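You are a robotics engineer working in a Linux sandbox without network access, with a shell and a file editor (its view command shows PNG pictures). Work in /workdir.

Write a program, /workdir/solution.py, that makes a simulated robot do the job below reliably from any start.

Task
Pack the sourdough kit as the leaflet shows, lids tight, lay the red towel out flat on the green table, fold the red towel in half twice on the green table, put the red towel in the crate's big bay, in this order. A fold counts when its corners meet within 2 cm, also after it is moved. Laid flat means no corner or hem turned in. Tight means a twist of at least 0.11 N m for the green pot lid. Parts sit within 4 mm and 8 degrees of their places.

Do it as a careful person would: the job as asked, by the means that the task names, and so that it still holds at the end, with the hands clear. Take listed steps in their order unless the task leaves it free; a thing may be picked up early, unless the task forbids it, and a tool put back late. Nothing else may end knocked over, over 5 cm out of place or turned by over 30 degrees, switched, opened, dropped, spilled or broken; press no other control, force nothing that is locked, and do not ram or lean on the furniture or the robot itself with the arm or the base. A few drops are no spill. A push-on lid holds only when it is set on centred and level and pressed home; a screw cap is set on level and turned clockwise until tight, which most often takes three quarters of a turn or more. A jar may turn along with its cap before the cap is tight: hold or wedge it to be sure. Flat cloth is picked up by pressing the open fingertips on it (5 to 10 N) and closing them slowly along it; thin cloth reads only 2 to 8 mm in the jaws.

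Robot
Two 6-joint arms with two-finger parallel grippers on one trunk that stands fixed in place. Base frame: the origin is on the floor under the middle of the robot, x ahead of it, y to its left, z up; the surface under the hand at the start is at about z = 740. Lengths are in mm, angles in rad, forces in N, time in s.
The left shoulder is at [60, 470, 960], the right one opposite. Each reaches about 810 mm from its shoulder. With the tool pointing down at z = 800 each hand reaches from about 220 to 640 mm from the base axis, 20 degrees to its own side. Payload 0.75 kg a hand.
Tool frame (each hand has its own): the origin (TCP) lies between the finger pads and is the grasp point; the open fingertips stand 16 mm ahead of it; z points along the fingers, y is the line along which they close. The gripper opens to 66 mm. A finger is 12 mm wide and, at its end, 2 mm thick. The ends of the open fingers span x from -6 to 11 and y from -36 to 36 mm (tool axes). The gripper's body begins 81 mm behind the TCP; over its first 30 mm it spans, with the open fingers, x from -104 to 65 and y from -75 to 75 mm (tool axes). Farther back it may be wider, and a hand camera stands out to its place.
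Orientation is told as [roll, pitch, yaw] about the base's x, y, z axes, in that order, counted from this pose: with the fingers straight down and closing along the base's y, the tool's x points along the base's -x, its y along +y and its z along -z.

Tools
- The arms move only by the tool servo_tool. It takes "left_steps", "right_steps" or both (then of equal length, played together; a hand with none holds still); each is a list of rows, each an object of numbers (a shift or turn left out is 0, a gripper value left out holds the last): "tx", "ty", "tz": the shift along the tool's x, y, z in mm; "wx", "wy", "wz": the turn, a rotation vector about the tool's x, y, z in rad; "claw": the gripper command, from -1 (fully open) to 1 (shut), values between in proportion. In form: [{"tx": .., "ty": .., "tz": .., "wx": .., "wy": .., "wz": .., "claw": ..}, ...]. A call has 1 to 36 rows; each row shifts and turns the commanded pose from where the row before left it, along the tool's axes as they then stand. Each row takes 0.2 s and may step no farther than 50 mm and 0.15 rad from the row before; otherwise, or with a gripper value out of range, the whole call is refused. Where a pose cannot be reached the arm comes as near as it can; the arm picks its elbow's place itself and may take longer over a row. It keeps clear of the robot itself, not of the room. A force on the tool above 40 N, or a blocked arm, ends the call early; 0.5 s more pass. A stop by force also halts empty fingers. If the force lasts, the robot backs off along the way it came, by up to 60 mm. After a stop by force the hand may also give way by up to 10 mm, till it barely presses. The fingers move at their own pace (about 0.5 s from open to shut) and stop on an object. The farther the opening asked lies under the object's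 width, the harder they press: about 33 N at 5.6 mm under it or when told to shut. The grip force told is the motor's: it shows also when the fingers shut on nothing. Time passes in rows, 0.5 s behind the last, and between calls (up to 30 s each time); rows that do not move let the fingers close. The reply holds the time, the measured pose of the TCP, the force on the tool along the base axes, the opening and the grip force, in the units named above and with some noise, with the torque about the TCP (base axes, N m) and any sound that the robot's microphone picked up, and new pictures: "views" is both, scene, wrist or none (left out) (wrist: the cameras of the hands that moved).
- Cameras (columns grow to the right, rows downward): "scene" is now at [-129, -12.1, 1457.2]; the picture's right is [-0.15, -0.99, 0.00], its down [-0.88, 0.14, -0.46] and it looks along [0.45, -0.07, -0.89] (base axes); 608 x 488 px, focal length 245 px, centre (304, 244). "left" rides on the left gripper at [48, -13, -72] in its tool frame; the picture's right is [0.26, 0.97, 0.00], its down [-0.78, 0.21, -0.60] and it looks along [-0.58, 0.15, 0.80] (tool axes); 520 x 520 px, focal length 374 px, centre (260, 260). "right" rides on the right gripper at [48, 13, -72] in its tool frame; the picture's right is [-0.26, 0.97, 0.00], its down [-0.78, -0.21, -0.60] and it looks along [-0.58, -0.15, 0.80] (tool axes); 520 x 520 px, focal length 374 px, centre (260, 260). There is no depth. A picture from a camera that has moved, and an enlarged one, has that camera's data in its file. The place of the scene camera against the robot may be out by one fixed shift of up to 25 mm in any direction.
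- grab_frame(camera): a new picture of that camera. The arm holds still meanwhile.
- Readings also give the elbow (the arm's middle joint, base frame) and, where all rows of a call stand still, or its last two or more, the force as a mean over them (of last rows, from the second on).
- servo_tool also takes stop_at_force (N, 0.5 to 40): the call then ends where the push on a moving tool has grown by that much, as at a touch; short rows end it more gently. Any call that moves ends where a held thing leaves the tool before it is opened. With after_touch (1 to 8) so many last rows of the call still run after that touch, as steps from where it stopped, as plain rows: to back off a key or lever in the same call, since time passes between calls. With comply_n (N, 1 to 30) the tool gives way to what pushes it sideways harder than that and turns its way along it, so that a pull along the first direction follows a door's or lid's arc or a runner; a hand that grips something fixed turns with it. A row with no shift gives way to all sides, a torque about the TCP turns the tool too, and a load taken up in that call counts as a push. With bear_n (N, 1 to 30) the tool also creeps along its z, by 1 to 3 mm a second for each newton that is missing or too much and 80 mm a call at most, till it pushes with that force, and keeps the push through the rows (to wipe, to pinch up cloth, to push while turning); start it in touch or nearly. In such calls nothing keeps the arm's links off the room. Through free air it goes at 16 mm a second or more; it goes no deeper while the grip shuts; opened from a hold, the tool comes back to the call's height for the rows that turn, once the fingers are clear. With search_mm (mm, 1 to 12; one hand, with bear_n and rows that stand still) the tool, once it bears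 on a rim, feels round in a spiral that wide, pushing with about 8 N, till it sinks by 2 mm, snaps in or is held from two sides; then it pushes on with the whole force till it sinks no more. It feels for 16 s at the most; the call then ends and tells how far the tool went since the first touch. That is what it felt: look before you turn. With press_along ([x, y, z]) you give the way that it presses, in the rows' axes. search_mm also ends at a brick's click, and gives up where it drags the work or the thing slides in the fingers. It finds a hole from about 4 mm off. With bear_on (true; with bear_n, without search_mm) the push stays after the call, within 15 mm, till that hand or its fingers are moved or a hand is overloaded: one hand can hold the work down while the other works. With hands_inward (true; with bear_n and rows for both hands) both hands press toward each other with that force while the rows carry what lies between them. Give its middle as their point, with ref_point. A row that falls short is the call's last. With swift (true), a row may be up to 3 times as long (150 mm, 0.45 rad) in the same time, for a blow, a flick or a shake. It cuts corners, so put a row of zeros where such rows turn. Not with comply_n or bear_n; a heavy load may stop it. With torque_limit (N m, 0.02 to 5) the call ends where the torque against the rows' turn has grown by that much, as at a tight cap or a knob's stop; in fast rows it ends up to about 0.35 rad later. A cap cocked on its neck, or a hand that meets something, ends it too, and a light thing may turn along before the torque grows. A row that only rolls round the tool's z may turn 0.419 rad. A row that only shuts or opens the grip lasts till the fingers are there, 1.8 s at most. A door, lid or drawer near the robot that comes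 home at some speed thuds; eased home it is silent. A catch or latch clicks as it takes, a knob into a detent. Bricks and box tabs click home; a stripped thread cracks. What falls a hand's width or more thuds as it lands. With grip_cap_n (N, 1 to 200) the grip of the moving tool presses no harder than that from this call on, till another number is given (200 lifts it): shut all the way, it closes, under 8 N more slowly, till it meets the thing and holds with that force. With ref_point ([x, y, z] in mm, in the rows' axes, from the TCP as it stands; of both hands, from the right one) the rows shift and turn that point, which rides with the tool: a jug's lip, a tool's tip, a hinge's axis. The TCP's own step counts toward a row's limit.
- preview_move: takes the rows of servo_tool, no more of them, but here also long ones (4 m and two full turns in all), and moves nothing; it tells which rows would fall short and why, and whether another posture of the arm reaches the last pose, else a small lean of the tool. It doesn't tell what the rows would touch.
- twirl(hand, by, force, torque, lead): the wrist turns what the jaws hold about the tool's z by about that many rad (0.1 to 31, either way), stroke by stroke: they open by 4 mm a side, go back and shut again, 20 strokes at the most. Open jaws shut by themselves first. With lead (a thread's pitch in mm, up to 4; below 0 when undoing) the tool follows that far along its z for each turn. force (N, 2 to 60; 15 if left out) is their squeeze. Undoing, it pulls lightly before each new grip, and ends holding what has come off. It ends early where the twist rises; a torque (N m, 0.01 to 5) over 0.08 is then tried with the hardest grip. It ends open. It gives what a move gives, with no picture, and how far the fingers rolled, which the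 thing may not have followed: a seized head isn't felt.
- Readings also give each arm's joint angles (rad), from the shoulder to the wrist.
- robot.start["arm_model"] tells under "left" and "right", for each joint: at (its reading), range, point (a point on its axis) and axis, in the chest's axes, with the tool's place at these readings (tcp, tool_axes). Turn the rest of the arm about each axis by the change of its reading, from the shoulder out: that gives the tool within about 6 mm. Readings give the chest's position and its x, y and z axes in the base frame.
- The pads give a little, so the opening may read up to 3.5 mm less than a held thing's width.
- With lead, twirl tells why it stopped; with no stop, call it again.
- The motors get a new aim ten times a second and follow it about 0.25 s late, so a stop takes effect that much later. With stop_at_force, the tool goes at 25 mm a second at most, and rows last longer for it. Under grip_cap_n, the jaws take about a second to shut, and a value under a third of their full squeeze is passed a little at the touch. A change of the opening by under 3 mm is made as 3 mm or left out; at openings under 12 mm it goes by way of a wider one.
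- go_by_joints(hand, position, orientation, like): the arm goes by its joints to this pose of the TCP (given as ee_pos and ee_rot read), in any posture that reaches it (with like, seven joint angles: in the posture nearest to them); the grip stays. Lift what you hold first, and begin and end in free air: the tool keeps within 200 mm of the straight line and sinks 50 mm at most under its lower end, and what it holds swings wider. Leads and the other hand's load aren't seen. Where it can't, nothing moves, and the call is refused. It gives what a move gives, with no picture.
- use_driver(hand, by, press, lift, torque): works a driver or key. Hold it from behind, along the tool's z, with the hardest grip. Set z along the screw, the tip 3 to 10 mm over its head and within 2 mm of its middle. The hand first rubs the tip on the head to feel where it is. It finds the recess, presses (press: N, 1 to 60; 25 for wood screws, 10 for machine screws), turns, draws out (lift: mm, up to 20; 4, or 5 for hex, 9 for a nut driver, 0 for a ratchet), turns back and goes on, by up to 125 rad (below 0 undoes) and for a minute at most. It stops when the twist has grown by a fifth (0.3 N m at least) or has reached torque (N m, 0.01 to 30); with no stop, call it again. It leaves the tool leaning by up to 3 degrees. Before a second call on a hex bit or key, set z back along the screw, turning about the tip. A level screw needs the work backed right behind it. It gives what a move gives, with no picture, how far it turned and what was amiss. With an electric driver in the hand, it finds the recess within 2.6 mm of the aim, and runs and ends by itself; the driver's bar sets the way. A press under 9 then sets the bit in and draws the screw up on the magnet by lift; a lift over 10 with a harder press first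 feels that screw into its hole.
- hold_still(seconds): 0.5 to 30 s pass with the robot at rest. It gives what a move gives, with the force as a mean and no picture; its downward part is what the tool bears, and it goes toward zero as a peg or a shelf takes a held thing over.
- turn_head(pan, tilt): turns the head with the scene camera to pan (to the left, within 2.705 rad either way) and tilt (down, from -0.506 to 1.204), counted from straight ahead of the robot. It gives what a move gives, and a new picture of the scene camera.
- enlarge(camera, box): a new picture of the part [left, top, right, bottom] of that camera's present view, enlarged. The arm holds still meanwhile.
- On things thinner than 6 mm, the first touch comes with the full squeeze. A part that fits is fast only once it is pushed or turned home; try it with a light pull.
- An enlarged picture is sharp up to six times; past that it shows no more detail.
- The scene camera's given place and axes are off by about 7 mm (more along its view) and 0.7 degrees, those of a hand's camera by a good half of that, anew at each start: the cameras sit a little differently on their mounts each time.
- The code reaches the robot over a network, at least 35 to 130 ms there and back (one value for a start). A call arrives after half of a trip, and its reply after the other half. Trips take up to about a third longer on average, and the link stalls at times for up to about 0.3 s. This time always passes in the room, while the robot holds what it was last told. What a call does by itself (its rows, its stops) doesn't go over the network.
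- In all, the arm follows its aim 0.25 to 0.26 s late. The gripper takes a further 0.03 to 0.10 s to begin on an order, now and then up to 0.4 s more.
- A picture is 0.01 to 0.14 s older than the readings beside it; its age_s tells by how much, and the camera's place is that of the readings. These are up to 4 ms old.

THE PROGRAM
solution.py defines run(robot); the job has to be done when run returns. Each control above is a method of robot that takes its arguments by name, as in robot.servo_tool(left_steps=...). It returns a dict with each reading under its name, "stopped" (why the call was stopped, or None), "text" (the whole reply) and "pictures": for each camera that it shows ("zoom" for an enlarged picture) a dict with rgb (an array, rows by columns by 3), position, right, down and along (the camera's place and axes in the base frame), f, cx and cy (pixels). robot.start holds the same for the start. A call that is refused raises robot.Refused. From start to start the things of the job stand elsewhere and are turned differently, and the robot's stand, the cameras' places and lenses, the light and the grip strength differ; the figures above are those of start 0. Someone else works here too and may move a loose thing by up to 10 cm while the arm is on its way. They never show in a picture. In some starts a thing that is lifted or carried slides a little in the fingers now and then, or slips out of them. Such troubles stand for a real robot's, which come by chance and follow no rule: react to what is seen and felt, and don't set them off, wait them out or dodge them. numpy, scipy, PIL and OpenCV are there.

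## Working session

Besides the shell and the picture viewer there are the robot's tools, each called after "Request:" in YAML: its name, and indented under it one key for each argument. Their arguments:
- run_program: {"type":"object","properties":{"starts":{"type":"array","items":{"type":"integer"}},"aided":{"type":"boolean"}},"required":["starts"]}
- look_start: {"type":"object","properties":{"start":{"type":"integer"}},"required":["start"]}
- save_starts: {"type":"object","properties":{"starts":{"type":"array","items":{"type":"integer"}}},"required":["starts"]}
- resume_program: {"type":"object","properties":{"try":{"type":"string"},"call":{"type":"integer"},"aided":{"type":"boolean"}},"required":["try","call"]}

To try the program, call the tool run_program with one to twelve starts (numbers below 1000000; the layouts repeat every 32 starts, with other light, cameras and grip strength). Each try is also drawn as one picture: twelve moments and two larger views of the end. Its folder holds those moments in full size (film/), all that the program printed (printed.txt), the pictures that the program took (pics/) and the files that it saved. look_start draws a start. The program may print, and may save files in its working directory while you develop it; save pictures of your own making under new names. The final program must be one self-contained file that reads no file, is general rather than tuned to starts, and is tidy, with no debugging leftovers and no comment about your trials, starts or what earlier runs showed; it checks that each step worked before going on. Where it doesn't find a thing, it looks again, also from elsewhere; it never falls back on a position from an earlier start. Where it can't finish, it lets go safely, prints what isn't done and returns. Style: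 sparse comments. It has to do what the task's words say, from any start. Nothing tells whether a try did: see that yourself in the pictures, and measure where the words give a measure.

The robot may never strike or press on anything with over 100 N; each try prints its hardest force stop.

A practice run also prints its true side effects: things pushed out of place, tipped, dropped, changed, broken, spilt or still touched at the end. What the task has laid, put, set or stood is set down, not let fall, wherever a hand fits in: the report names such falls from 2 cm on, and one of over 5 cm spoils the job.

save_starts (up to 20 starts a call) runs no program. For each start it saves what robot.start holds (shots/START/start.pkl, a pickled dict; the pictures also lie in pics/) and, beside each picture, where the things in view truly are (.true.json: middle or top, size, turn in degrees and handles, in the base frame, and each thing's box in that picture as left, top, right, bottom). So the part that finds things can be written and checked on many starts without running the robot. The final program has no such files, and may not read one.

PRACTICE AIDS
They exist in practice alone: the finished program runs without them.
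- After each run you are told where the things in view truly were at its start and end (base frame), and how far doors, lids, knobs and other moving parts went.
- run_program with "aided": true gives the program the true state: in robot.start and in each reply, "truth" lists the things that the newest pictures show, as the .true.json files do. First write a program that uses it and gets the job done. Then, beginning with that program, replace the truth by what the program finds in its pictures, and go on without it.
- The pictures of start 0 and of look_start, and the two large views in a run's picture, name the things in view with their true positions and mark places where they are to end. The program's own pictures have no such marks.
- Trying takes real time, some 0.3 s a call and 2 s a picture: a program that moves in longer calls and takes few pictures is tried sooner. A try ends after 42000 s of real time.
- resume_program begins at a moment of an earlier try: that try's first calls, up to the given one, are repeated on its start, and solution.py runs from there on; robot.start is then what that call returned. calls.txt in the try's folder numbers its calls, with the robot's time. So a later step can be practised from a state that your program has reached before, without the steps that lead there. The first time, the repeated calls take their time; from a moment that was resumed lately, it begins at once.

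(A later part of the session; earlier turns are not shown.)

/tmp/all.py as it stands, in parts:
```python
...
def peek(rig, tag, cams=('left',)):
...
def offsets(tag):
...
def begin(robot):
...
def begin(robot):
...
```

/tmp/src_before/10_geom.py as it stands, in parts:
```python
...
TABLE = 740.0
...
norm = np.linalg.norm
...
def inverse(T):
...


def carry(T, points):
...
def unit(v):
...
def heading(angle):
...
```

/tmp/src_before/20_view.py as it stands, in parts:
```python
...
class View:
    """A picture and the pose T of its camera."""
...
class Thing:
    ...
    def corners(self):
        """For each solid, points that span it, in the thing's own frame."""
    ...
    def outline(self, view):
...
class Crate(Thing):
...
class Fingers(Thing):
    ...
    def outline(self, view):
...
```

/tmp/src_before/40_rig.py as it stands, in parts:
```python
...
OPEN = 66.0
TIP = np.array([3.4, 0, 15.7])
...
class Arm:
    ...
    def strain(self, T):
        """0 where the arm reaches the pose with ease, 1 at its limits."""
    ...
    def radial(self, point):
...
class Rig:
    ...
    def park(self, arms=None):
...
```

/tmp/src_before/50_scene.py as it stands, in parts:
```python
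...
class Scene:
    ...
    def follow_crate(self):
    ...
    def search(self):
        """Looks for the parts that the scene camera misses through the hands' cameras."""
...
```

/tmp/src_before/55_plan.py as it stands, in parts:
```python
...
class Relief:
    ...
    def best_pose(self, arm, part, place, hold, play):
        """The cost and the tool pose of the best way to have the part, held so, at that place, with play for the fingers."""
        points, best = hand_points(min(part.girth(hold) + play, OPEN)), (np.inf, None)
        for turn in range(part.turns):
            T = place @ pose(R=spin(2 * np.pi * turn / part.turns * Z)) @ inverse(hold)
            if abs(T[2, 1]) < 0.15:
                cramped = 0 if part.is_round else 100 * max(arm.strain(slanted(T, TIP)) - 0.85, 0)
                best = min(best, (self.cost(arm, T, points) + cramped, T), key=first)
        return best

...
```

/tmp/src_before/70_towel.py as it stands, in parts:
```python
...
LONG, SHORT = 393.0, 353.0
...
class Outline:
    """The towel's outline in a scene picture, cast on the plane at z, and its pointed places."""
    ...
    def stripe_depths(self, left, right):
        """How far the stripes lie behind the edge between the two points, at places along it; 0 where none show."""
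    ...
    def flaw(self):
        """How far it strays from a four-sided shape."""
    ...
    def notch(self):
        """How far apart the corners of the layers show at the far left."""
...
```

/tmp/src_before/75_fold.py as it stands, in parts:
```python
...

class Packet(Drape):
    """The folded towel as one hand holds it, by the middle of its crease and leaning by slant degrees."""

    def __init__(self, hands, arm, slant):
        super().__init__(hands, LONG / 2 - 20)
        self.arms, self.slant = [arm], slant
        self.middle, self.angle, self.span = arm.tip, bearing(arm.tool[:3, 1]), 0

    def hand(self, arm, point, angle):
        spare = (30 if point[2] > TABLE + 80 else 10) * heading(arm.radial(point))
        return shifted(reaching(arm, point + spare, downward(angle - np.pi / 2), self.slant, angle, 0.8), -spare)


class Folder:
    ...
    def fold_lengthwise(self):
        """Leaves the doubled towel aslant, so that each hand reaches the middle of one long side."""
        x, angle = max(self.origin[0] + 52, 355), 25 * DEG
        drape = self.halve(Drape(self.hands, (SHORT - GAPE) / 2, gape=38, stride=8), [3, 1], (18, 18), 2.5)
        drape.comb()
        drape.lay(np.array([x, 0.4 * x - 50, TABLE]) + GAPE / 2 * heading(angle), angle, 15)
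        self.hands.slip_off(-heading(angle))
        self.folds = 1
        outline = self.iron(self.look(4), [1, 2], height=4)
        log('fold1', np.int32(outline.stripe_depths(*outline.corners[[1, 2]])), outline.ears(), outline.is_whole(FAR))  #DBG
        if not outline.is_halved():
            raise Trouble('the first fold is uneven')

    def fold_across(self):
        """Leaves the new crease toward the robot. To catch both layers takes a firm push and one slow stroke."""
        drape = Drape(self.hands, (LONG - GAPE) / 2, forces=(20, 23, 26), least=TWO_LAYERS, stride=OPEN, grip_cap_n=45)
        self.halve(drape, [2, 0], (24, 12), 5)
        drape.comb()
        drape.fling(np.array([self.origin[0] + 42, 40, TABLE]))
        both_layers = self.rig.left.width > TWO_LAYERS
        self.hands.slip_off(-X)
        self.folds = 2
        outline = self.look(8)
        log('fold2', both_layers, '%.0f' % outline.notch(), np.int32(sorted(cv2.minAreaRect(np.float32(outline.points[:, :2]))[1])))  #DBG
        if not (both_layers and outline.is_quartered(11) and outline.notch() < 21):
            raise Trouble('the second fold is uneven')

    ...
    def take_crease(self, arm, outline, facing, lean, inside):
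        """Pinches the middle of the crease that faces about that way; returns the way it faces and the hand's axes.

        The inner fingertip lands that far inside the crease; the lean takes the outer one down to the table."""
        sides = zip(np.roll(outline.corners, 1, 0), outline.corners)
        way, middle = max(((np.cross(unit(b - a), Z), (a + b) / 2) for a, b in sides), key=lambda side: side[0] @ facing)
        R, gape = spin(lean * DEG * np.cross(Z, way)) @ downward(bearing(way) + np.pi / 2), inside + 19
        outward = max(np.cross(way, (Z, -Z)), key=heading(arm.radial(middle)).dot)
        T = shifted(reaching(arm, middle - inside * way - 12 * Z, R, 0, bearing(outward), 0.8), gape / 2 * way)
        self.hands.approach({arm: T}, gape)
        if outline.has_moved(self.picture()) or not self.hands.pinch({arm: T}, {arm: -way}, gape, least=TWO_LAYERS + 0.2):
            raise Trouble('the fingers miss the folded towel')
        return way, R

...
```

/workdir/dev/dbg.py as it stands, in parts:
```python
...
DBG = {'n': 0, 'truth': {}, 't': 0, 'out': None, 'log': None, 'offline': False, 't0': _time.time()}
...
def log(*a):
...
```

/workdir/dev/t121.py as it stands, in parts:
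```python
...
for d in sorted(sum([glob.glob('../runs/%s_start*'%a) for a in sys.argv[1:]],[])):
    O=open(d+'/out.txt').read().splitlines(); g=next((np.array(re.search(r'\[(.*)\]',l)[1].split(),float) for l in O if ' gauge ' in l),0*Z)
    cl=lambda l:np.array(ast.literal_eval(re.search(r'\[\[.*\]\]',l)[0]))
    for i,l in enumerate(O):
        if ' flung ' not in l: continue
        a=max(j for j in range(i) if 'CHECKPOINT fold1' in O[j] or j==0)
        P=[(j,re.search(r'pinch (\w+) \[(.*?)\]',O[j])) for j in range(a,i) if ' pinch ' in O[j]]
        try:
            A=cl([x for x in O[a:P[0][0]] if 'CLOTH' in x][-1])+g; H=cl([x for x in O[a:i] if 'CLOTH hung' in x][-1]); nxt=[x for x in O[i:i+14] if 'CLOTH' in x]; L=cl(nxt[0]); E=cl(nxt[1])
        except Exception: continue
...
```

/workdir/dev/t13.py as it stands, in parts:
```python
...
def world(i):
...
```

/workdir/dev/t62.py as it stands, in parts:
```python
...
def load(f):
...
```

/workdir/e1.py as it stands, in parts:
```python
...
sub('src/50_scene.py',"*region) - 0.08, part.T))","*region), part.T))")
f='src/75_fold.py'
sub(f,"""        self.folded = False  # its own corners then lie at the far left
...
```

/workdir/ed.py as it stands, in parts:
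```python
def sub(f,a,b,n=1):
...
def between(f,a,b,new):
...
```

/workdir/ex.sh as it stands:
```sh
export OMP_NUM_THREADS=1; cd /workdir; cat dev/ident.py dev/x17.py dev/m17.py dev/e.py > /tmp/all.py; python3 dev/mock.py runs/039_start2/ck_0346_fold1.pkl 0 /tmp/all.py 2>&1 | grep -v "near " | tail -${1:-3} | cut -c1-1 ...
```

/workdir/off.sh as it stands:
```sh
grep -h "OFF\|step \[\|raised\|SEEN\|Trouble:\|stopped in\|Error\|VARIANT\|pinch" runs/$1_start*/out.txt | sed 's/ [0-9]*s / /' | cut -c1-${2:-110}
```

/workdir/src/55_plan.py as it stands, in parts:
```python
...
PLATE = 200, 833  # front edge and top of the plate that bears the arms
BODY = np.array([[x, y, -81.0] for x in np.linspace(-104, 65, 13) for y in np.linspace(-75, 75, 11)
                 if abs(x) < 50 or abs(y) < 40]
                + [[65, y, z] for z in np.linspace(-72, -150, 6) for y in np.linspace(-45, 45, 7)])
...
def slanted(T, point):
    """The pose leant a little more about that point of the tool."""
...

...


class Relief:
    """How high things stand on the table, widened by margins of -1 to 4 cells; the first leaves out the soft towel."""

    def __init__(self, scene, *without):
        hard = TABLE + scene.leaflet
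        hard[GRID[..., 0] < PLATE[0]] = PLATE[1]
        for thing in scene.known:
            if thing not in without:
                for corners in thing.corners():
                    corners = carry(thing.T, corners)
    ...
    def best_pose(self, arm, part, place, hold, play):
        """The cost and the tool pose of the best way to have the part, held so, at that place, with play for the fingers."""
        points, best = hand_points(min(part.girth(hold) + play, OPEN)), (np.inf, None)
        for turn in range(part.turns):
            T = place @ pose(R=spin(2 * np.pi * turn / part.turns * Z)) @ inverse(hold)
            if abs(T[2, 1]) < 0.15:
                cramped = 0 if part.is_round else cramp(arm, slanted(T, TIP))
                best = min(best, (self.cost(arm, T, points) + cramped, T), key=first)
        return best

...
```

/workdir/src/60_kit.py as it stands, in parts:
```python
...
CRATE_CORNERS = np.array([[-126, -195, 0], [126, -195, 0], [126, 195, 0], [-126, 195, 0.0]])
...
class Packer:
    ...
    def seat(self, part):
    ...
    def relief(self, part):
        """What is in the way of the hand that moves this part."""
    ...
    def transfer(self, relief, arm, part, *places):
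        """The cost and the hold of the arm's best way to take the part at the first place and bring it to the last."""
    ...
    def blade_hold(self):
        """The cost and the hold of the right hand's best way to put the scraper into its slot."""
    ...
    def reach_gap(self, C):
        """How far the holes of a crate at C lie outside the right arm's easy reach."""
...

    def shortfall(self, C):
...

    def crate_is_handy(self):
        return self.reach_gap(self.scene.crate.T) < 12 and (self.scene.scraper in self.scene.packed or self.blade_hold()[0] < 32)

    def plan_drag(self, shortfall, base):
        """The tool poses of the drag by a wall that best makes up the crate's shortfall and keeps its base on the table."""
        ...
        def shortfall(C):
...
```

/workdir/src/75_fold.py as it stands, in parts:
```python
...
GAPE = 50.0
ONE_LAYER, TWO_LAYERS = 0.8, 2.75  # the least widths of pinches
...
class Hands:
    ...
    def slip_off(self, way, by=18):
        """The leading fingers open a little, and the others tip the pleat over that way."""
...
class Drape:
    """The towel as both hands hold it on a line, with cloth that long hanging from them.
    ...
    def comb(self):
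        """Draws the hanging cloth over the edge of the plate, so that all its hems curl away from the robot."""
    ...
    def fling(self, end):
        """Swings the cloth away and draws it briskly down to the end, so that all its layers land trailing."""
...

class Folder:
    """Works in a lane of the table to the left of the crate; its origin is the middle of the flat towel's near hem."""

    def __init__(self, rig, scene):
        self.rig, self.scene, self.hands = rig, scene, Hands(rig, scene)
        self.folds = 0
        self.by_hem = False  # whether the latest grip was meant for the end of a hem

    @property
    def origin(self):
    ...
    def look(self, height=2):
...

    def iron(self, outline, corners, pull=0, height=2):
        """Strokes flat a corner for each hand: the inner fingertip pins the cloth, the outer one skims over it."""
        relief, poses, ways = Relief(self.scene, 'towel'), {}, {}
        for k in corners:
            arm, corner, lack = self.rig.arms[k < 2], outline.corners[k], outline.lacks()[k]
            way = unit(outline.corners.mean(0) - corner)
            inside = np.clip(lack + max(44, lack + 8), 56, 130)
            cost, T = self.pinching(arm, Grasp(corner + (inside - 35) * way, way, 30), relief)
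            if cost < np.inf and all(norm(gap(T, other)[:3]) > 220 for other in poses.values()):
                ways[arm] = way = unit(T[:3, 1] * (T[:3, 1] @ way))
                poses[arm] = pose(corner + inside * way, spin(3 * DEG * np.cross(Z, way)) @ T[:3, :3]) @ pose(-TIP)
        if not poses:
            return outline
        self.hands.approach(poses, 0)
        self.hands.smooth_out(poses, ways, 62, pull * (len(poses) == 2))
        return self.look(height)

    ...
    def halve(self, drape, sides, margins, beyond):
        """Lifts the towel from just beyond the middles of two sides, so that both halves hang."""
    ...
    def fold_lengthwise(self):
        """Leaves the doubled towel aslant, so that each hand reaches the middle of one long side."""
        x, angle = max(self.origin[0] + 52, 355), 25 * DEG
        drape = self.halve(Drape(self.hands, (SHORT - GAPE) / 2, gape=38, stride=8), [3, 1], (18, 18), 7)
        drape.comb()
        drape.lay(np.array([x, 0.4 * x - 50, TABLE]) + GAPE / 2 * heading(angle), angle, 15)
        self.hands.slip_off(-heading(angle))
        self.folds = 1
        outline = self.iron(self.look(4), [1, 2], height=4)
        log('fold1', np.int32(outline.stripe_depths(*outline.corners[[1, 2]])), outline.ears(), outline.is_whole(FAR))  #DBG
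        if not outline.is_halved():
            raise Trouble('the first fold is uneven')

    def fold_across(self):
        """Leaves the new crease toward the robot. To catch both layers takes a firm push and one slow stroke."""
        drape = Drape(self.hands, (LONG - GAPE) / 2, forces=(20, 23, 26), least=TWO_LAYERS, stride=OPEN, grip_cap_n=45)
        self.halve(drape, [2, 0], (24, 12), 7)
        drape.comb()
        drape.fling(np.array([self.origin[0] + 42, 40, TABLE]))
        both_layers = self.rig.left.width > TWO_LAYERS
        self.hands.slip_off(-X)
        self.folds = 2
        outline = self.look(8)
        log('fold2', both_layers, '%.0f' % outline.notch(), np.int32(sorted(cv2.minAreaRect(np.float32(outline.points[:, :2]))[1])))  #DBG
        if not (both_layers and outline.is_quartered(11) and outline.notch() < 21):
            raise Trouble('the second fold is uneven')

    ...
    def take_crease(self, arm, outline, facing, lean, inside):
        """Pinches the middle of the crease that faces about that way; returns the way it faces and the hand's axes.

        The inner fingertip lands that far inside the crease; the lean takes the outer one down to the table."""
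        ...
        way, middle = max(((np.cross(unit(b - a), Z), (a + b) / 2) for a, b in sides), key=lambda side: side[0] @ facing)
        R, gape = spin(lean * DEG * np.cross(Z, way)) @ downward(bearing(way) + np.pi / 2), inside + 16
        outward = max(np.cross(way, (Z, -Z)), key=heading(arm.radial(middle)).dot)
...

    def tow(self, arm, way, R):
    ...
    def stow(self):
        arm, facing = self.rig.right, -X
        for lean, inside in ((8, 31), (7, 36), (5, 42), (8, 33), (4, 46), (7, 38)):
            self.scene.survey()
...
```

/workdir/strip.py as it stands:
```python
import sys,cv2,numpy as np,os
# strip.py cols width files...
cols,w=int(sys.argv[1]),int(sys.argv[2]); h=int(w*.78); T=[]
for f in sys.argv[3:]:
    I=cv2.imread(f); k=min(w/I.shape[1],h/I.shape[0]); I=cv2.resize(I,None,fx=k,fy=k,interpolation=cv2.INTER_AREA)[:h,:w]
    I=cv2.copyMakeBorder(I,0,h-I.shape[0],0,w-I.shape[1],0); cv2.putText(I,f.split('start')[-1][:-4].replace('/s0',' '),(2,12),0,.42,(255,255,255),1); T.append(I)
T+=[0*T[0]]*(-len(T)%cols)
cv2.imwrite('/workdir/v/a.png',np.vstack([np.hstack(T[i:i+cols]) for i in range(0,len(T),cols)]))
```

```bash
cd /workdir; export OMP_NUM_THREADS=1; sed -n 30,45p dev/t13.py; nproc; cat > /tmp/p.py <<'EOF'
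exec(open('/workdir/ed.py').read())
F='src/75_fold.py'
between(F,'class Packet(Drape):','class Folder:','')
sub(F,"(18, 18), 2.5)","(18, 18), 7)")
sub(F,"(24, 12), 5)","(24, 12), 7)")
sub(F,"inside + 19","inside + 16")
P='src/55_plan.py'
sub(P,'''class Relief:
''','''def cramp(arm, T):
    """What it costs that the pose comes close to the arm's limits or to the plate."""
    room = norm(np.maximum(carry(T, BODY)[:, ::2] - PLATE, 0), axis=1).min()
    return 100 * max(arm.strain(T) - 0.85, 0) + 4 * max(20 - room, 0)


class Relief:
''')
sub(P,"100 * max(arm.strain(slanted(T, TIP)) - 0.85, 0)","cramp(arm, slanted(T, TIP))")
K='src/60_kit.py'
between(K,'    def shortfall(self, C):','    def crate_is_handy','''    def shortfall(self, C):
        """The same, and how awkwardly the slot lies: pointing at the shoulder, or leaving the hand no room by the plate."""
        slot = carry(C, Crate.SLOT)
        askew, crowded = abs(C[:3, 1] @ heading(self.rig.right.radial(slot))), PLATE[0] + 30 + 180 * abs(C[0, 0]) - slot[0]
        return self.reach_gap(C) + (120 * max(0.55 - askew, 0) + max(crowded, 0)) * (self.scene.scraper not in self.scene.packed)

''')
EOF
cp -r src /tmp/src_before; python3 /tmp/p.py; grep -n "class Folder" -B4 src/75_fold.py; grep -n "def crate_is_handy" -B8 -A2 src/60_kit.py | cut -c1-100; head -12 dev/lib.py
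cat > dev/e.py <<'EOF'
def snap(rig, tag, cams=()): offsets(tag)
def run(robot):
    rig, s, f = begin(robot); DBG['order'] = [2, 3, 0, 1]; h = f.hands; arm = rig.right
    d = Drape(h, (LONG - GAPE) / 2, forces=(20, 23), least=1 if DBG['offline'] else TWO_LAYERS, stride=OPEN, grip_cap_n=45)
    f.halve(d, [2, 0], (24, 12), 7); d.comb(); d.fling(np.array([328, 40, TABLE])); h.slip_off(-X); offsets('released')
    o = f.look(14); C = o.corners.copy(); o.has_moved = lambda v: False; picture, f.picture = f.picture, lambda: None; park, rig.park = rig.park, lambda *a: None
    for y, lean, inside in ((0, 16, 31), (-45, 20, 28), (45, 16, 31), (0, 16, 36), (-45, 20, 33), (45, 23, 31)):
        o.corners = C + y * Y
        try: f.take_crease(arm, o, -X, lean, inside)
        except Trouble: pass
        log('VARIANT', y, lean, inside, arm.width); peek(rig, 'taken', ['right']); h.slip_off(-X, 12)
    rig.park, f.picture = park, picture; rig.park(); f.look(14); offsets('end')
EOF
bash ex.sh 6
```

```text
            drag(p.shortfall)
        out.append('blade %.0f %.0f'%(p.transfer(p.relief(s.scraper),rig.left,s.scraper,s.scraper.T)[0],p.blade_hold()[0]))
        s.packed.append(s.scraper); s.follow_crate()
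        for part in s.parts[1:]:
            if 'hops' in os.environ:
                try: p.fetch(part)
                except Trouble as e: out.append('FAIL')
                out.append('|')
            s.packed.append(part); s.follow_crate()
        if 'hops' not in os.environ:
            out.append('aside'); p.push_crate_aside(); out.append((np.int32(s.crate.foot[:2]).tolist(),int(bearing(s.crate.T[:3,0])/DEG),'edge',s.table.foot[1]-600))
            out.append('rest'); p.set_rest_aside(); out.append(np.int32(s.rest.foot[:2]))
            f=Folder(rig,s); s.towel=30*footprint(carry(standing((max(f.origin[0]+15,310),145),-15*DEG),[[0,-90,0],[0,90,0],[200,90,0],[200,-90,0]]))
            out.append('fetch'); p.fetch_crate(); p.put_rest_back()
    except Trouble as e: out.append('TROUBLE '+str(e))
    print(*[str(o).replace('np.float64','') for o in out],'%.0fs'%(time.time()-t0),flush=True)
1
273-        log('stretched', self.span, self.hands.span())  #DBG
274-        self.span = self.hands.span() + 2
275-
276-
277:class Folder:
357-        return max(holes[0] - 555, holes.max() - 580, 290 - holes.min(), 0)
358-
359-    def shortfall(self, C):
360-        """The same, and how awkwardly the slot lies: pointing at the shoulder, or leaving the h
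361-        slot = carry(C, Crate.SLOT)
362-        askew, crowded = abs(C[:3, 1] @ heading(self.rig.right.radial(slot))), PLATE[0] + 30 + 1
363-        return self.reach_gap(C) + (120 * max(0.55 - askew, 0) + max(crowded, 0)) * (self.scene.
364-
365:    def crate_is_handy(self):
366-        return self.reach_gap(self.scene.crate.T) < 12 and (self.scene.scraper in self.scene.pac
367-
import os,sys,glob,json,pickle,time
sys.path.insert(0,'/workdir')
from mont import mont
for f in sorted(glob.glob('/workdir/src/*.py'))+['/workdir/dev/dbg.py']: exec(compile(open(f).read(),f,'exec'))
np.set_printoptions(precision=2,suppress=True,linewidth=200)
def pic(f):
    j=json.load(open(f[:-4]+'.json')); j['rgb']=cv2.imread(f)[:,:,::-1].copy(); return j
def vw(f):
    j=pic(f); return View(j['rgb'],camera_pose(j),j['f'],(j['cx'],j['cy']))
def tw(g): return g*[1,1,1,1/DEG,1/DEG,1/DEG]
def reading(r,h): return pose(r[h+'_ee_pos'],Rotation.from_euler('xyz',r[h+'_ee_rot']).as_matrix()@np.diag([-1.,1,-1]))
def truthT(t):
VARIANT -45 20 33 2.5
pinch right [360.49  92.42 742.  ] lean 23 [-2.76 -5.82 -0.  ] 2.5 47 9
  raised [('right', 2.5)]
VARIANT 45 23 31 2.5
  look 0.20 35 [167.1  170.74 261.15 130.28] [[339, -34], [482, -126], [460, 133], [330, 132]]
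time 134.60000000000034
```

```bash
cd /workdir/dev; export OMP_NUM_THREADS=1; cat > t122.py <<'EOF'
__name__='x'; exec(open('/workdir/dev/t13.py').read())
log=lambda *a:None
for i in map(int,sys.argv[1:]):
    rig,s,p=world(i); t0=time.time(); out=[i]
    try:
        for k in range(5):
            if p.crate_is_handy(): break
            path=p.plan_drag(p.shortfall,.9*CRATE_CORNERS); b=p.shortfall(s.crate.T); s.crate.T=path[-1]@inverse(path[0])@s.crate.T; s.follow_crate(); out.append('[%.0f>%.0f]'%(b,p.shortfall(s.crate.T)))
        c,hold=p.blade_hold(); T=p.relief(s.scraper).best_pose(rig.right,s.scraper,p.seat(s.scraper),hold,8)[1]
        out.append('blade %.0f %.0f room %.0f'%(p.transfer(p.relief(s.scraper),rig.left,s.scraper,s.scraper.T)[0],c,norm(np.maximum(carry(slanted(T,TIP),BODY)[:,::2]-PLATE,0),axis=1).min()))
    except Exception as e: out.append('TROUBLE '+str(e))
    print(*out,'%.0fs'%(time.time()-t0),flush=True)
EOF
nohup python3 t122.py 29 $(seq 0 28) 30 31 > /tmp/t122.txt 2>&1 &
```

```text
(no output)
```

Request:
resume_program:
  try: "039_start2"
  call: 346
  aided: true

```text
start 2: the program ran to its end; ended at 721 s after 94 calls; force stops 3, the hardest at 40 N; side effects: sk starter on the floor; sk flour on the floor; sk flour lid on the floor; sk seed on the floor; sk seed lid on the floor; sk salt on the floor; picture: runs/053_start2/film.png
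truly, at the start (base frame, mm): sourdough kit crate middle [601.0, -340.0, 758.0], turned -119.0 degrees; starter pot middle [514.0, 232.0, 771.0], turned 154.0 degrees; flour pot middle [348.0, 358.0, 768.0], turned -118.0 degrees; seed pot middle [606.0, 85.0, 765.0], turned -117.0 degrees; salt pot middle [610.0, 405.0, 762.0], turned -74.0 degrees; round flour brush middle [424.0, 236.0, 768.0], turned 0.0 degrees; small bowl scraper middle [533.0, 440.0, 776.0], turned -112.0 degrees; green pot lid middle [604.0, 278.0, 747.0], turned 161.0 degrees; yellow pot lid middle [488.0, 95.0, 747.0], turned -158.0 degrees; purple pot lid middle [507.0, 334.0, 747.0], turned -180.0 degrees; blue pot lid middle [320.0, 178.0, 747.0], turned -120.0 degrees; red towel middle [410.0, -37.0, 758.0], its own corners [[470.0, 22.0, 741.0], [540.0, -83.0, 752.0], [350.0, -58.0, 741.0], [351.0, 77.0, 741.0]], 29% lying open; green table top [600.0, -20.0, 740.0], turned -90.0 degrees; crate's big bay top [656.0, -370.0, 745.0], turned -119.0 degrees; scraper rest middle [533.0, 440.0, 749.0], turned -112.0 degrees
truly, at the end (base frame, mm): sourdough kit crate middle [464.0, -419.0, 758.0], turned -9.0 degrees; starter pot middle [342.0, 652.0, 31.0], turned -142.0 degrees; flour pot middle [322.0, 600.0, 28.0], turned -4.0 degrees; small bowl scraper middle [373.0, 730.0, 2.0], turned -177.0 degrees; green pot lid middle [591.0, 351.0, 747.0], turned 164.0 degrees; yellow pot lid middle [419.0, 759.0, 11.0], turned -5.0 degrees; purple pot lid middle [452.0, 728.0, 15.0], turned 36.0 degrees; blue pot lid middle [369.0, 725.0, 11.0], turned 60.0 degrees; red towel middle [406.0, 8.0, 747.0], its own corners [[483.0, -31.0, 741.0], [472.0, 123.0, 741.0], [505.0, 111.0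, 741.0], [458.0, -42.0, 741.0]], 32% lying open; green table top [600.0, -20.0, 740.0], turned -90.0 degrees; crate's big bay top [474.0, -358.0, 745.0], turned -9.0 degrees
```

```bash
cd /workdir; bash off.sh 053; grep "!" runs/053_start2/out.txt | cut -c1-200; tr '\n' ';' < /tmp/t122.txt; r=runs/053_start2; python3 strip.py 4 390 $r/s002*_look.jpg $r/s*_taken_right.jpg $(ls $r/s*_look.jpg | tail -1)
```

```text
9 pinch left [512.7 157.6 742. ] lean 17 [-2.9 -0.6  0.7] 7.2 50.0 20
9 pinch right [388.8  99.2 742. ] lean 33 [-0.2  1.3  0.4] 5.5 50.0 20
10   raised [('left', 2.6), ('right', 2.9)]
13 pinch left [512.7 157.6 742. ] lean 17 [-0.2  1.   1. ] 10.7 50.0 23
14   raised [('left', 10.1), ('right', 2.9)]
15 OFF lifted [ -15 -141 -118    0] [  0 -70 -77 -39] gap 158
17 OFF hung [   0 -176 -153   -3] [-25  -4   0 -44] gap 181
19 OFF laid [  0 -18   0 -17] [ -13 -174 -160    0] gap 174
25 OFF released [ -7 -18   0 -27] [  -9 -171 -157    0] gap 172
30 pinch right [320.4  52.2 742. ] lean 16 [-4.5  1.6  0.2] 2.0 47 9
31   raised [('right', 2.0)]
31 VARIANT 0 16 31 2.0
32 OFF taken [-10 -19   0 -34] [  -8 -169 -154    0] gap 170
40   ! servo_tool {'stopped': 'stopped in row 16 (right hand): the force on the tool passed its limit at 40 N 
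41 pinch right [317.5   6.4 742. ] lean 20 [-21.7  -3.6  -2.1] 2.0 25.2 9
42   raised [('right', 2.0)]
42 VARIANT -45 20 28 2.0
43 OFF taken [-19 -20   0 -50] [   0 -162 -146   -1] gap 163
51 pinch right [320.4  97.2 742. ] lean 16 [-8.5  2.9 -2.7] 2.3 47 9
52   raised [('right', 2.0)]
52 VARIANT 45 16 31 2.0
53 OFF taken [-19 -19   0 -52] [  -2 -162 -146    0] gap 165
61   ! servo_tool {'stopped': 'stopped in row 21 (right hand): the force on the tool passed its limit at 40 N 
62 pinch right [325.2  53.5 742. ] lean 16 [-27.7  -2.5  -2.8] 2.9 4.9 9
63   raised [('right', 2.3)]
63 VARIANT 0 16 36 2.3
64 OFF taken [-19 -19   0 -52] [  -2 -163 -147    0] gap 166
72   ! servo_tool {'stopped': 'stopped in row 19 (right hand): the force on the tool passed its limit at 40 N 
73 pinch right [322.3   7.7 742. ] lean 20 [-24.8  -0.5  -1.3] 2.0 14.8 9
74   raised [('right', 2.0)]
74 VARIANT -45 20 33 2.0
75 OFF taken [-22 -21   0 -58] [  -1 -162 -146    0] gap 166
83 pinch right [320.4  97.2 742. ] lean 23 [-2.6 -1.6 -2.3] 2.0 47 9
84   raised [('right', 2.0)]
84 VARIANT 45 23 31 2.0
85 OFF taken [-23 -20   0 -58] [  -1 -161 -143    0] gap 166
93 OFF end [-24 -20   0 -59] [  -1 -161 -143    0] gap 166
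40 639s   ! servo_tool {'stopped': 'stopped in row 16 (right hand): the force on the tool passed its limit at 40 N (the readings are from after the stop); the commanded pose is now the measured one'}
61 673s   ! servo_tool {'stopped': 'stopped in row 21 (right hand): the force on the tool passed its limit at 40 N (the readings are from after the stop); the commanded pose is now the measured one'}
72 690s   ! servo_tool {'stopped': 'stopped in row 19 (right hand): the force on the tool passed its limit at 40 N (the readings are from after the stop); the commanded pose is now the measured one'}
Traceback (most recent call last):;  File "/workdir/dev/t122.py", line 4, in <module>;    rig,s,p=world(i); t0=time.time(); out=[i];            ~~~~~^^^;  File "<string>", line 6, in world;  File "/workdir/lay.py", line 5, in truth;    for t in json.load(open(f'shots/{i}/pics/000_{c}.true.json'))['things']: T.setdefault(t['name'],t);                       ~~~~^^^^^^^^^^^^^^^^^^^^^^^^^^^^^^^^^^^^^;FileNotFoundError: [Errno 2] No such file or directory: 'shots/29/pics/000_scene.true.json';
```

View /workdir/v/a.png

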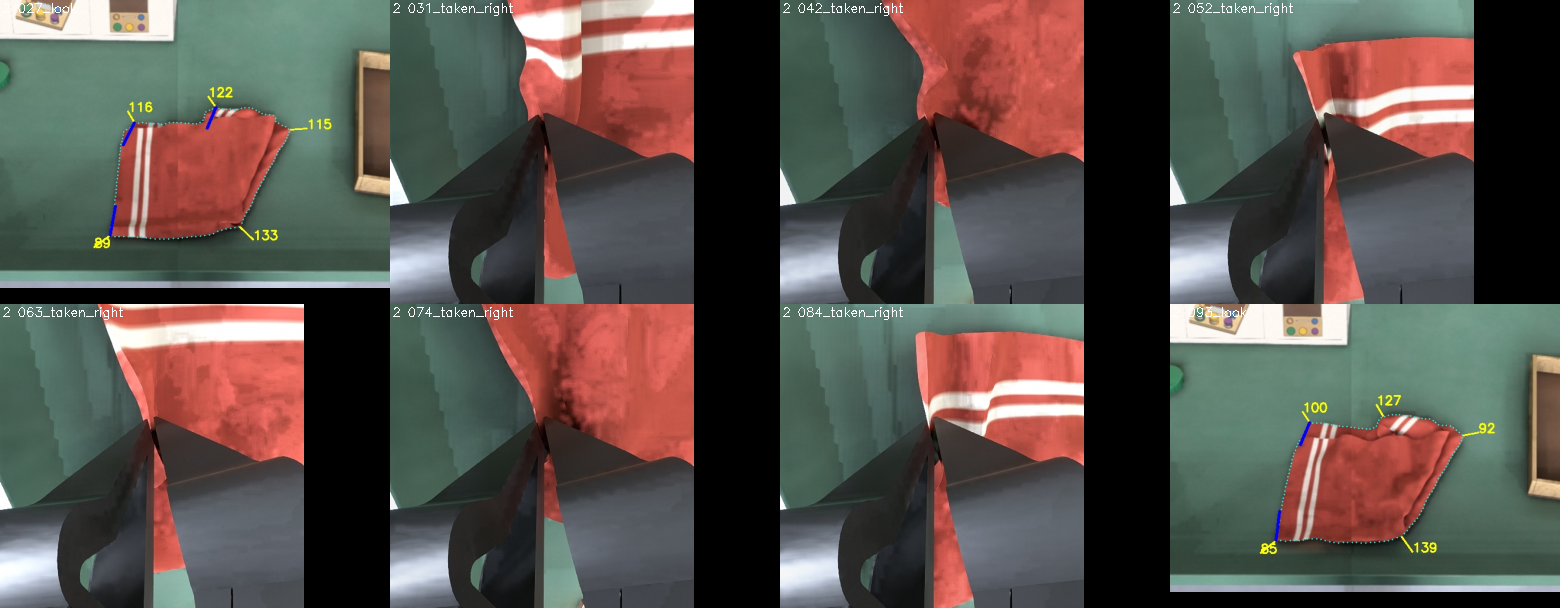

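```bash
cd /workdir; export OMP_NUM_THREADS=1; cat dev/t113.py; cat > /tmp/p.py <<'EOF'
exec(open('/workdir/ed.py').read())
F='src/75_fold.py'
sub(F,"(18, 18), 7)","(18, 18), 6.5)")
sub(F,"((8, 31), (7, 36), (5, 42), (8, 33), (4, 46), (7, 38))","((12, 37), (13, 34), (11, 42), (12, 37), (12, 37))")
sub(F,"self.origin[0] + 42, 40","self.origin[0] + 48, 40")
sub(F,"def iron(self, outline, corners, pull=0, height=2):","def iron(self, outline, corners, pull=0, height=2, arms=None):")
sub(F,"self.rig.arms[k < 2], outline.corners[k]","(arms or self.rig.arms)[-(k < 2)], outline.corners[k]")
EOF
python3 /tmp/p.py
cat > dev/e.py <<'EOF'
def snap(rig, tag, cams=()): offsets(tag)
def run(robot):
    rig, s, f = begin(robot); DBG['order'] = [2, 3, 0, 1]; h = f.hands; arm = rig.right
    d = Drape(h, (LONG - GAPE) / 2, forces=(20,), least=1 if DBG['offline'] else TWO_LAYERS, stride=OPEN, grip_cap_n=45)
    d.smooth_out = None
    f.halve(d, [2, 0], (24, 12), 5); d.comb(); d.fling(np.array([316, 40, TABLE])); h.slip_off(-X); offsets('released')
    o = f.look(14); C = o.corners.copy(); o.has_moved = lambda v: False; picture, f.picture = f.picture, lambda: None; park, rig.park = rig.park, lambda *a: None
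    for y, lean, inside in ((0, 12, 37), (-40, 14, 42), (35, 10, 45)):
        o.corners = C + y * Y; got = None
        try: got = f.take_crease(arm, o, -X, lean, inside)
        except Trouble: pass
        log('VARIANT', y, lean, inside, arm.width); peek(rig, 'taken', ['right'])
        if got: break
        h.slip_off(-X, 12)
    rig.park, f.picture = park, picture
    if got: f.tow(arm, *got)
    rig.park(); o = f.look(14); offsets('bay'); f.iron(o, [3], height=14, arms=[arm]); offsets('ironed')
EOF
bash ex.sh 6; nohup python3 dev/t122.py 29 $(seq 0 28) 30 31 > /tmp/t122.txt 2>&1 &
```

```text
# notch at the loose corner of the quartered towel against the true gap
from lib import *
import re
tiles=[]; K=[]
for d in sorted(sum([glob.glob('../runs/%s_start*'%a) for a in sys.argv[1:]],[])):
    try: O=open(d+'/out.txt').read().splitlines()
    except OSError: continue
    for i,l in enumerate(O):
        if ' flung ' not in l: continue
        n=next((int(x.split()[0]) for x in O[i:i+25] if ' look area' in x),None)
        if n is None or (d,n) in K: continue
        K.append((d,n)); png,T,f,c,t,g=pickle.load(open(d+'/v%04d.pkl'%n,'rb'))
        v=View(cv2.imdecode(png,1),T,f,c); o=Outline(v,TABLE+8); C=np.array(t['own_corners'])+(g if g is not None else 0)
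        gp=norm(C[:,None]-C,axis=2).max(); k=o.corners[2]; u=unit(k-o.corners[3]); w=unit(k-o.corners[1])
        P=o.points[norm(o.points-k,axis=1)<48]; est=[norm(P[(P@(w+s*u)).argmax()]-P[(P@(u+s*w)).argmax()]) for s in (.2,.3,.45)]
        name='%s/%s@%d'%(d[9:11],d.split('start')[1],n)
        print(name,'gap %.0f'%gp,'est',np.int32(est),'box',np.int32(sorted(cv2.minAreaRect(np.float32(o.points[:,:2]))[1])),'sides',np.int32(o.sides),'flaw %.0f lack %.0f'%(o.flaw(),o.lacks()[2]),o.is_quartered(13))
        if gp<40:
            G=k+np.arange(20,-60,-.4)[:,None,None]*u+np.arange(20,-60,-.4)[None,:,None]*w; p=np.float32(v.project(G)); I=np.uint8(np.clip(cv2.remap(np.float32(v.rgb),p[...,0],p[...,1],cv2.INTER_CUBIC),0,255))[...,::-1].copy()
            for q in v.onto(v.project(C),TABLE+8): cv2.circle(I,(int((20-(q-k)@w)/.4),int((20-(q-k)@u)/.4)),2,(255,255,0),-1)
            cv2.putText(I,name+' %.0f'%gp,(2,12),0,.42,(255,255,255),1); tiles.append(I)
tiles+=[tiles[0]*0]*(-len(tiles)%6); cv2.imwrite('../v/a.png',np.vstack([np.hstack(tiles[i:i+6]) for i in range(0,len(tiles),6)]))
  raised [('right', 2.5)]
VARIANT 35 10 45 2.5
  look 0.20 28 [188.44 105.93 205.23 179.36] [[330, -45], [432, -73], [476, 127], [297, 139]]
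  smoothed [('right', array([-24.59,  22.34,  -9.2 ]), 62.0)]
  look 0.20 28 [188.44 105.93 205.23 179.36] [[330, -45], [432, -73], [476, 127], [297, 139]]
time 108.20000000000061
```

Request:
resume_program:
  try: "039_start2"
  call: 346
  aided: true

```text
start 2: the program ran to its end; ended at 651 s after 47 calls; force stops 0; side effects: sk starter on the floor; sk flour on the floor; sk flour lid on the floor; sk seed on the floor; sk seed lid on the floor; sk salt on the floor; picture: runs/054_start2/film.png
truly, at the start (base frame, mm): sourdough kit crate middle [601.0, -340.0, 758.0], turned -119.0 degrees; starter pot middle [514.0, 232.0, 771.0], turned 154.0 degrees; flour pot middle [348.0, 358.0, 768.0], turned -118.0 degrees; seed pot middle [606.0, 85.0, 765.0], turned -117.0 degrees; salt pot middle [610.0, 405.0, 762.0], turned -74.0 degrees; round flour brush middle [424.0, 236.0, 768.0], turned 0.0 degrees; small bowl scraper middle [533.0, 440.0, 776.0], turned -112.0 degrees; green pot lid middle [604.0, 278.0, 747.0], turned 161.0 degrees; yellow pot lid middle [488.0, 95.0, 747.0], turned -158.0 degrees; purple pot lid middle [507.0, 334.0, 747.0], turned -180.0 degrees; blue pot lid middle [320.0, 178.0, 747.0], turned -120.0 degrees; red towel middle [410.0, -37.0, 758.0], its own corners [[470.0, 22.0, 741.0], [540.0, -83.0, 752.0], [350.0, -58.0, 741.0], [351.0, 77.0, 741.0]], 29% lying open; green table top [600.0, -20.0, 740.0], turned -90.0 degrees; crate's big bay top [656.0, -370.0, 745.0], turned -119.0 degrees; scraper rest middle [533.0, 440.0, 749.0], turned -112.0 degrees
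truly, at the end (base frame, mm): sourdough kit crate middle [464.0, -419.0, 758.0], turned -9.0 degrees; starter pot middle [342.0, 652.0, 31.0], turned -142.0 degrees; flour pot middle [322.0, 600.0, 28.0], turned -4.0 degrees; small bowl scraper middle [373.0, 730.0, 2.0], turned -177.0 degrees; green pot lid middle [591.0, 351.0, 747.0], turned 164.0 degrees; yellow pot lid middle [419.0, 759.0, 11.0], turned -5.0 degrees; purple pot lid middle [452.0, 728.0, 15.0], turned 36.0 degrees; blue pot lid middle [369.0, 725.0, 11.0], turned 60.0 degrees; red towel middle [484.0, -337.0, 749.0], its own corners [[409.0, -232.0, 749.0], [411.0, -237.0, 751.0], [412.0, -237.0, 746.0], [415.0, -233.0, 748.0]], 26% lying open; green table top [600.0, -20.0, 740.0], turned -90.0 degrees; crate's big bay top [474.0, -357.0, 745.0], turned -9.0 degrees
```

```bash
cd /workdir; bash off.sh 054; grep "!\|smoothed" runs/054_start2/out.txt | cut -c1-200; tr '\n' ';' < /tmp/t122.txt; r=runs/054_start2; python3 strip.py 4 390 $(ls $r/s*.jpg | tail -n +2)
```

```text
9 pinch left [511.9 159.4 742. ] lean 17 [-0.8  0.5  0.6] 4.3 50.0 20
9 pinch right [387.9 101.  742. ] lean 33 [-0.6  1.   0.2] 7.5 50.0 20
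10   raised [('left', 4.1), ('right', 3.5)]
11 OFF lifted hang [-11   0   0  -6] y [  0 -33 -45 -64]
13 OFF hung [-25 -19  -5   0] [  0 -12 -26 -33] gap 41
15 OFF laid [-14  -5   0  -3] [ 0 -7 -3 -2] gap 15
21 OFF released [-13  -4   0  -2] [ 0 -7 -3 -2] gap 14
26 pinch right [332.1  42.5 742. ] lean 12 [-8.6  8.  -1.9] 6.4 53 9
27   raised [('right', 4.1)]
27 VARIANT 0 12 37 4.1
28 OFF taken [-12  -4   0  -3] [ 0 -7 -2 -2] gap 13
30 OFF towed [-5  0  0 -2] [-2 -5  0 -1] gap 7
38 OFF bay [-5  0  0 -3] [-2 -5  0  0] gap 7
46 OFF ironed [-5  0  0 -5] [-4 -6  0 -3] gap 7
42 645s   smoothed [('right', array([-23.6,   8.7,  -2.2]), 60.9)]
29 [58>0] blade 2 4 room 159 1s;0 blade 1 23 room 158 0s;1 blade 2 2 room 107 0s;2 blade 2 4 room 191 0s;3 [53>0] blade 0 4 room 195 0s;4 [85>0] blade 2 1 room 266 1s;5 [32>0] blade 3 2 room 154 0s;6 blade 1 2 room 245 0s;7 [82>0] blade 2 2 room 284 1s;8 [147>5] blade 1 5 room 102 1s;9 [79>0] blade 1 2 room 265 1s;10 [128>16] blade 1 10 room 161 1s;11 [205>59] [59>0] blade 3 4 room 67 1s;12 blade 3 1 room 271 0s;13 [59>0] blade 47 1 room 306 1s;14 [122>0] blade 2 2 room 257 1s;15 [149>0] blade 4 3 room 247 1s;16 [63>0] blade 2 4 room 75 1s;17 blade 4 2 room 166 0s;18 [53>0] blade 2 2 room 284 1s;19 blade 1 11 room 139 0s;20 [135>0] blade 1 4 room 113 1s;21 [74>0] blade 3 3 room 253 1s;22 [54>0] blade 5 5 room 128 1s;23 blade 2 1 room 239 0s;24 blade 2 2 room 190 0s;25 [58>1] blade 2 5 room 155 1s;26 blade 2 2 room 189 0s;27 blade 2 5 room 161 0s;28 blade 1 2 room 187 0s;30 blade 1 4 room 192 0s;31 blade 0 16 room 105 0s;
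```

View /workdir/v/a.png

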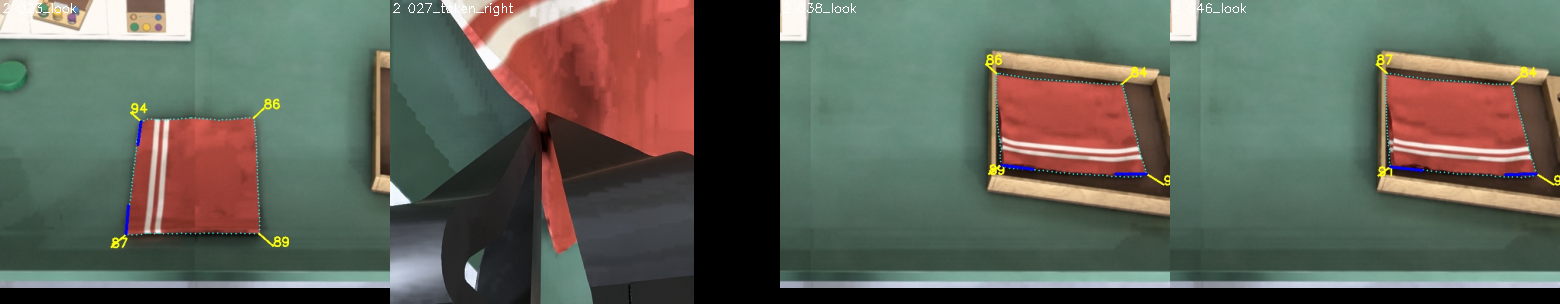

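```bash
cd /workdir/dev; export OMP_NUM_THREADS=1; cat > t123.py <<'EOF'
from lib import *
import re,ast
R=[];K=set()
for d in sorted(sum([glob.glob('../runs/%s_start*'%a) for a in sys.argv[1:]],[])):
    try: O=open(d+'/out.txt').read().splitlines()
    except OSError: continue
    g=next((np.array(re.search(r'\[(.*)\]',l)[1].split(),float) for l in O if ' gauge ' in l),0*Z)
    cl=lambda l:np.array(ast.literal_eval(re.search(r'\[\[.*\]\]',l)[0]))
    for i,l in enumerate(O):
        if ' flung ' not in l: continue
        n=next((int(x.split()[0]) for x in O[i:i+25] if ' look area' in x),None)
        if n is None or (d,n) in K: continue
        K.add((d,n)); png,T,f,c,t,g2=pickle.load(open(d+'/v%04d.pkl'%n,'rb')); E=np.array(t['own_corners'])
        if any(' OFF ' in x for x in O): o=[2,3,0,1]
        else:
            a=max(j for j in range(i) if 'CHECKPOINT fold1' in O[j] or j==0)
            P=[(j,re.search(r'pinch (\w+) \[(.*?)\]',O[j])) for j in range(a,i) if ' pinch ' in O[j]]
            try: A=cl([x for x in O[a:P[0][0]] if 'CLOTH' in x][-1])+g; H=cl([x for x in O[a:i] if 'CLOTH hung' in x][-1])
            except Exception: continue
            p={m[1]:np.array(m[2].split(),float) for j,m in P}; u=unit(p['left']-p['right']); w=np.cross(u,Z); s=(A-p['left'])@w
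            near=np.flatnonzero(s<0)
            if len(near)!=2: continue
            near=sorted(near,key=lambda k:H[k,0]); o=near+[{0:3,3:0,1:2,2:1}[k] for k in near[::-1]]
        ol=Outline(View(cv2.imdecode(png,1),T,f,c),TABLE+8); G=lambda C:norm(C[:,None]-C,axis=2).max()
        F=E[o]+np.outer([-1,0,0,-1],Y)*8+np.outer([1,1,0,0],X)*4
        if G(F)<48: R.append((round(G(F)),round(G(E)),'%s/%s@%d'%(d[9:11],d.split('start')[1],n),np.int32(sorted(cv2.minAreaRect(np.float32(ol.points[:,:2]))[1])).tolist(),np.int32(ol.sides).tolist(),'flaw %.0f notch %.0f area %.3f'%(ol.flaw(),ol.notch(),ol.area),np.int32(ol.stripe_depths(*ol.corners[[2,3]])[[0,2,6,11]]).tolist(),np.int32(F[:,0]-F[:,0].max()).tolist(),np.int32(F[:,1]-F[:,1].max()).tolist()))
for r in sorted(R): print(*[str(x).replace(', ',',') for x in r])
EOF
python3 t123.py 035 037 038 039 048 050 051 054
```

```text
11 14 54/2@23 [179,203] [178,196,177,197] flaw 6 notch 10 area 0.253 [32,35,34,34] [-9,0,0,-2] [-5,-4,0,-7]
12 17 48/119@1003 [182,204] [177,199,177,193] flaw 5 notch 6 area 0.249 [32,35,33,32] [-12,-5,0,-5] [-1,-7,0,-5]
13 16 37/64@1042 [178,203] [175,193,178,198] flaw 6 notch 2 area 0.250 [33,34,35,35] [-13,0,-3,-3] [-4,-5,0,-7]
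14 16 35/4@385 [179,204] [176,195,179,193] flaw 6 notch 6 area 0.250 [32,35,35,35] [-14,0,-4,-7] [-2,-2,0,-5]
14 22 38/89@915 [182,204] [177,200,182,192] flaw 11 notch 24 area 0.254 [38,40,38,35] [-12,-2,0,-1] [0,-6,-7,-9]
15 18 35/0@389 [181,218] [179,203,180,197] flaw 12 notch 8 area 0.258 [28,30,33,33] [-13,-1,0,-4] [-7,-12,0,-9]
15 18 48/96@949 [182,200] [179,195,181,194] flaw 6 notch 14 area 0.253 [32,33,33,33] [-15,0,-3,-11] [-4,-5,0,0]
15 20 48/112@1066 [186,204] [177,197,187,196] flaw 12 notch 23 area 0.259 [43,46,42,37] [-13,-4,0,-4] [0,-3,-2,-11]
15 22 48/101@982 [181,213] [181,202,179,193] flaw 9 notch 26 area 0.258 [41,41,40,37] [-9,-2,0,-4] [0,-8,-7,-10]
16 16 38/92@918 [181,207] [174,196,180,197] flaw 11 notch 16 area 0.249 [34,33,34,36] [-11,0,-3,-14] [-4,-3,-2,0]
16 22 37/65@1231 [181,210] [181,194,177,198] flaw 10 notch 19 area 0.255 [35,39,37,37] [-14,-2,0,-13] [0,-4,-2,-3]
16 22 48/108@1013 [186,211] [178,198,187,190] flaw 12 notch 26 area 0.253 [31,32,33,35] [-15,0,-1,-11] [-11,-10,-11,0]
17 16 37/78@955 [185,212] [174,198,186,198] flaw 13 notch 17 area 0.257 [31,33,33,33] [-8,0,-2,-17] [-8,-5,0,-4]
17 21 37/68@1416 [181,208] [180,197,176,195] flaw 6 notch 4 area 0.253 [34,32,34,35] [-16,-4,0,-3] [-6,-15,0,-14]
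18 24 35/2@361 [182,205] [179,200,177,191] flaw 6 notch 14 area 0.252 [33,37,35,36] [-15,-3,0,-10] [0,0,-5,-4]
19 25 39/18@300 [178,214] [177,198,174,197] flaw 7 notch 2 area 0.251 [34,36,35,35] [-19,0,-1,-4] [0,-3,-4,-5]
20 21 51/2@23 [189,203] [173,198,192,201] flaw 15 notch 28 area 0.259 [47,47,43,37] [-11,0,-2,-7] [0,-2,-8,-18]
20 24 48/114@1117 [181,212] [178,195,176,195] flaw 9 notch 2 area 0.252 [33,34,34,34] [-19,0,-5,-4] [0,-7,-2,-1]
22 25 48/98@1057 [183,218] [180,199,184,197] flaw 10 notch 4 area 0.259 [33,33,35,34] [-21,0,-3,-7] [-5,-10,-6,0]
22 29 48/105@1066 [192,214] [173,207,197,190] flaw 23 notch 2 area 0.261 [32,33,33,33] [-16,0,-3,-7] [-17,-21,-5,0]
23 21 48/123@1241 [186,202] [174,191,183,198] flaw 11 notch 2 area 0.250 [32,32,34,34] [-15,-1,0,-9] [-10,-12,0,-12]
23 29 48/114@1370 [185,208] [177,198,184,203] flaw 14 notch 19 area 0.260 [29,31,32,33] [-9,0,0,-15] [-10,-6,-17,0]
25 30 39/3@372 [185,216] [177,209,185,187] flaw 11 notch 26 area 0.257 [31,32,34,35] [-24,0,-1,-11] [-8,-13,-12,0]
25 30 48/98@1242 [181,211] [175,197,180,204] flaw 20 notch 34 area 0.258 [25,33,34,35] [-14,-7,0,-21] [-4,-8,-12,0]
28 30 39/16@736 [194,198] [178,180,195,191] flaw 9 notch 3 area 0.249 [51,50,48,40] [-22,0,-9,-7] [-4,0,-20,-27]
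31 33 37/79@1096 [178,202] [171,194,178,193] flaw 16 notch 28 area 0.242 [45,45,41,38] [-31,0,-24,-4] [-11,-14,0,-21]
32 35 39/2@772 [179,217] [172,202,180,194] flaw 11 notch 12 area 0.252 [32,35,33,32] [-32,0,-4,-12] [-2,0,-7,-1]
32 36 39/12@455 [180,217] [180,196,179,199] flaw 9 notch 25 area 0.257 [32,34,33,34] [-30,0,-4,-14] [-2,-12,-14,0]
37 37 48/119@1476 [181,212] [177,197,177,196] flaw 7 notch 17 area 0.252 [32,33,33,34] [-36,0,-3,-11] [-15,-7,-6,0]
38 32 35/7@450 [190,209] [197,173,213,195] flaw 26 notch 35 area 0.265 [32,50,0,0] [-1,0,-32,-19] [-22,-15,0,-28]
40 47 38/70@904 [187,215] [173,194,183,207] flaw 19 notch 44 area 0.256 [34,49,41,35] [-35,-2,0,-3] [0,-19,-19,-21]
42 40 38/86@1101 [182,207] [173,198,182,204] flaw 21 notch 42 area 0.251 [34,47,40,36] [-34,0,-39,-21] [-1,-15,0,-19]
```

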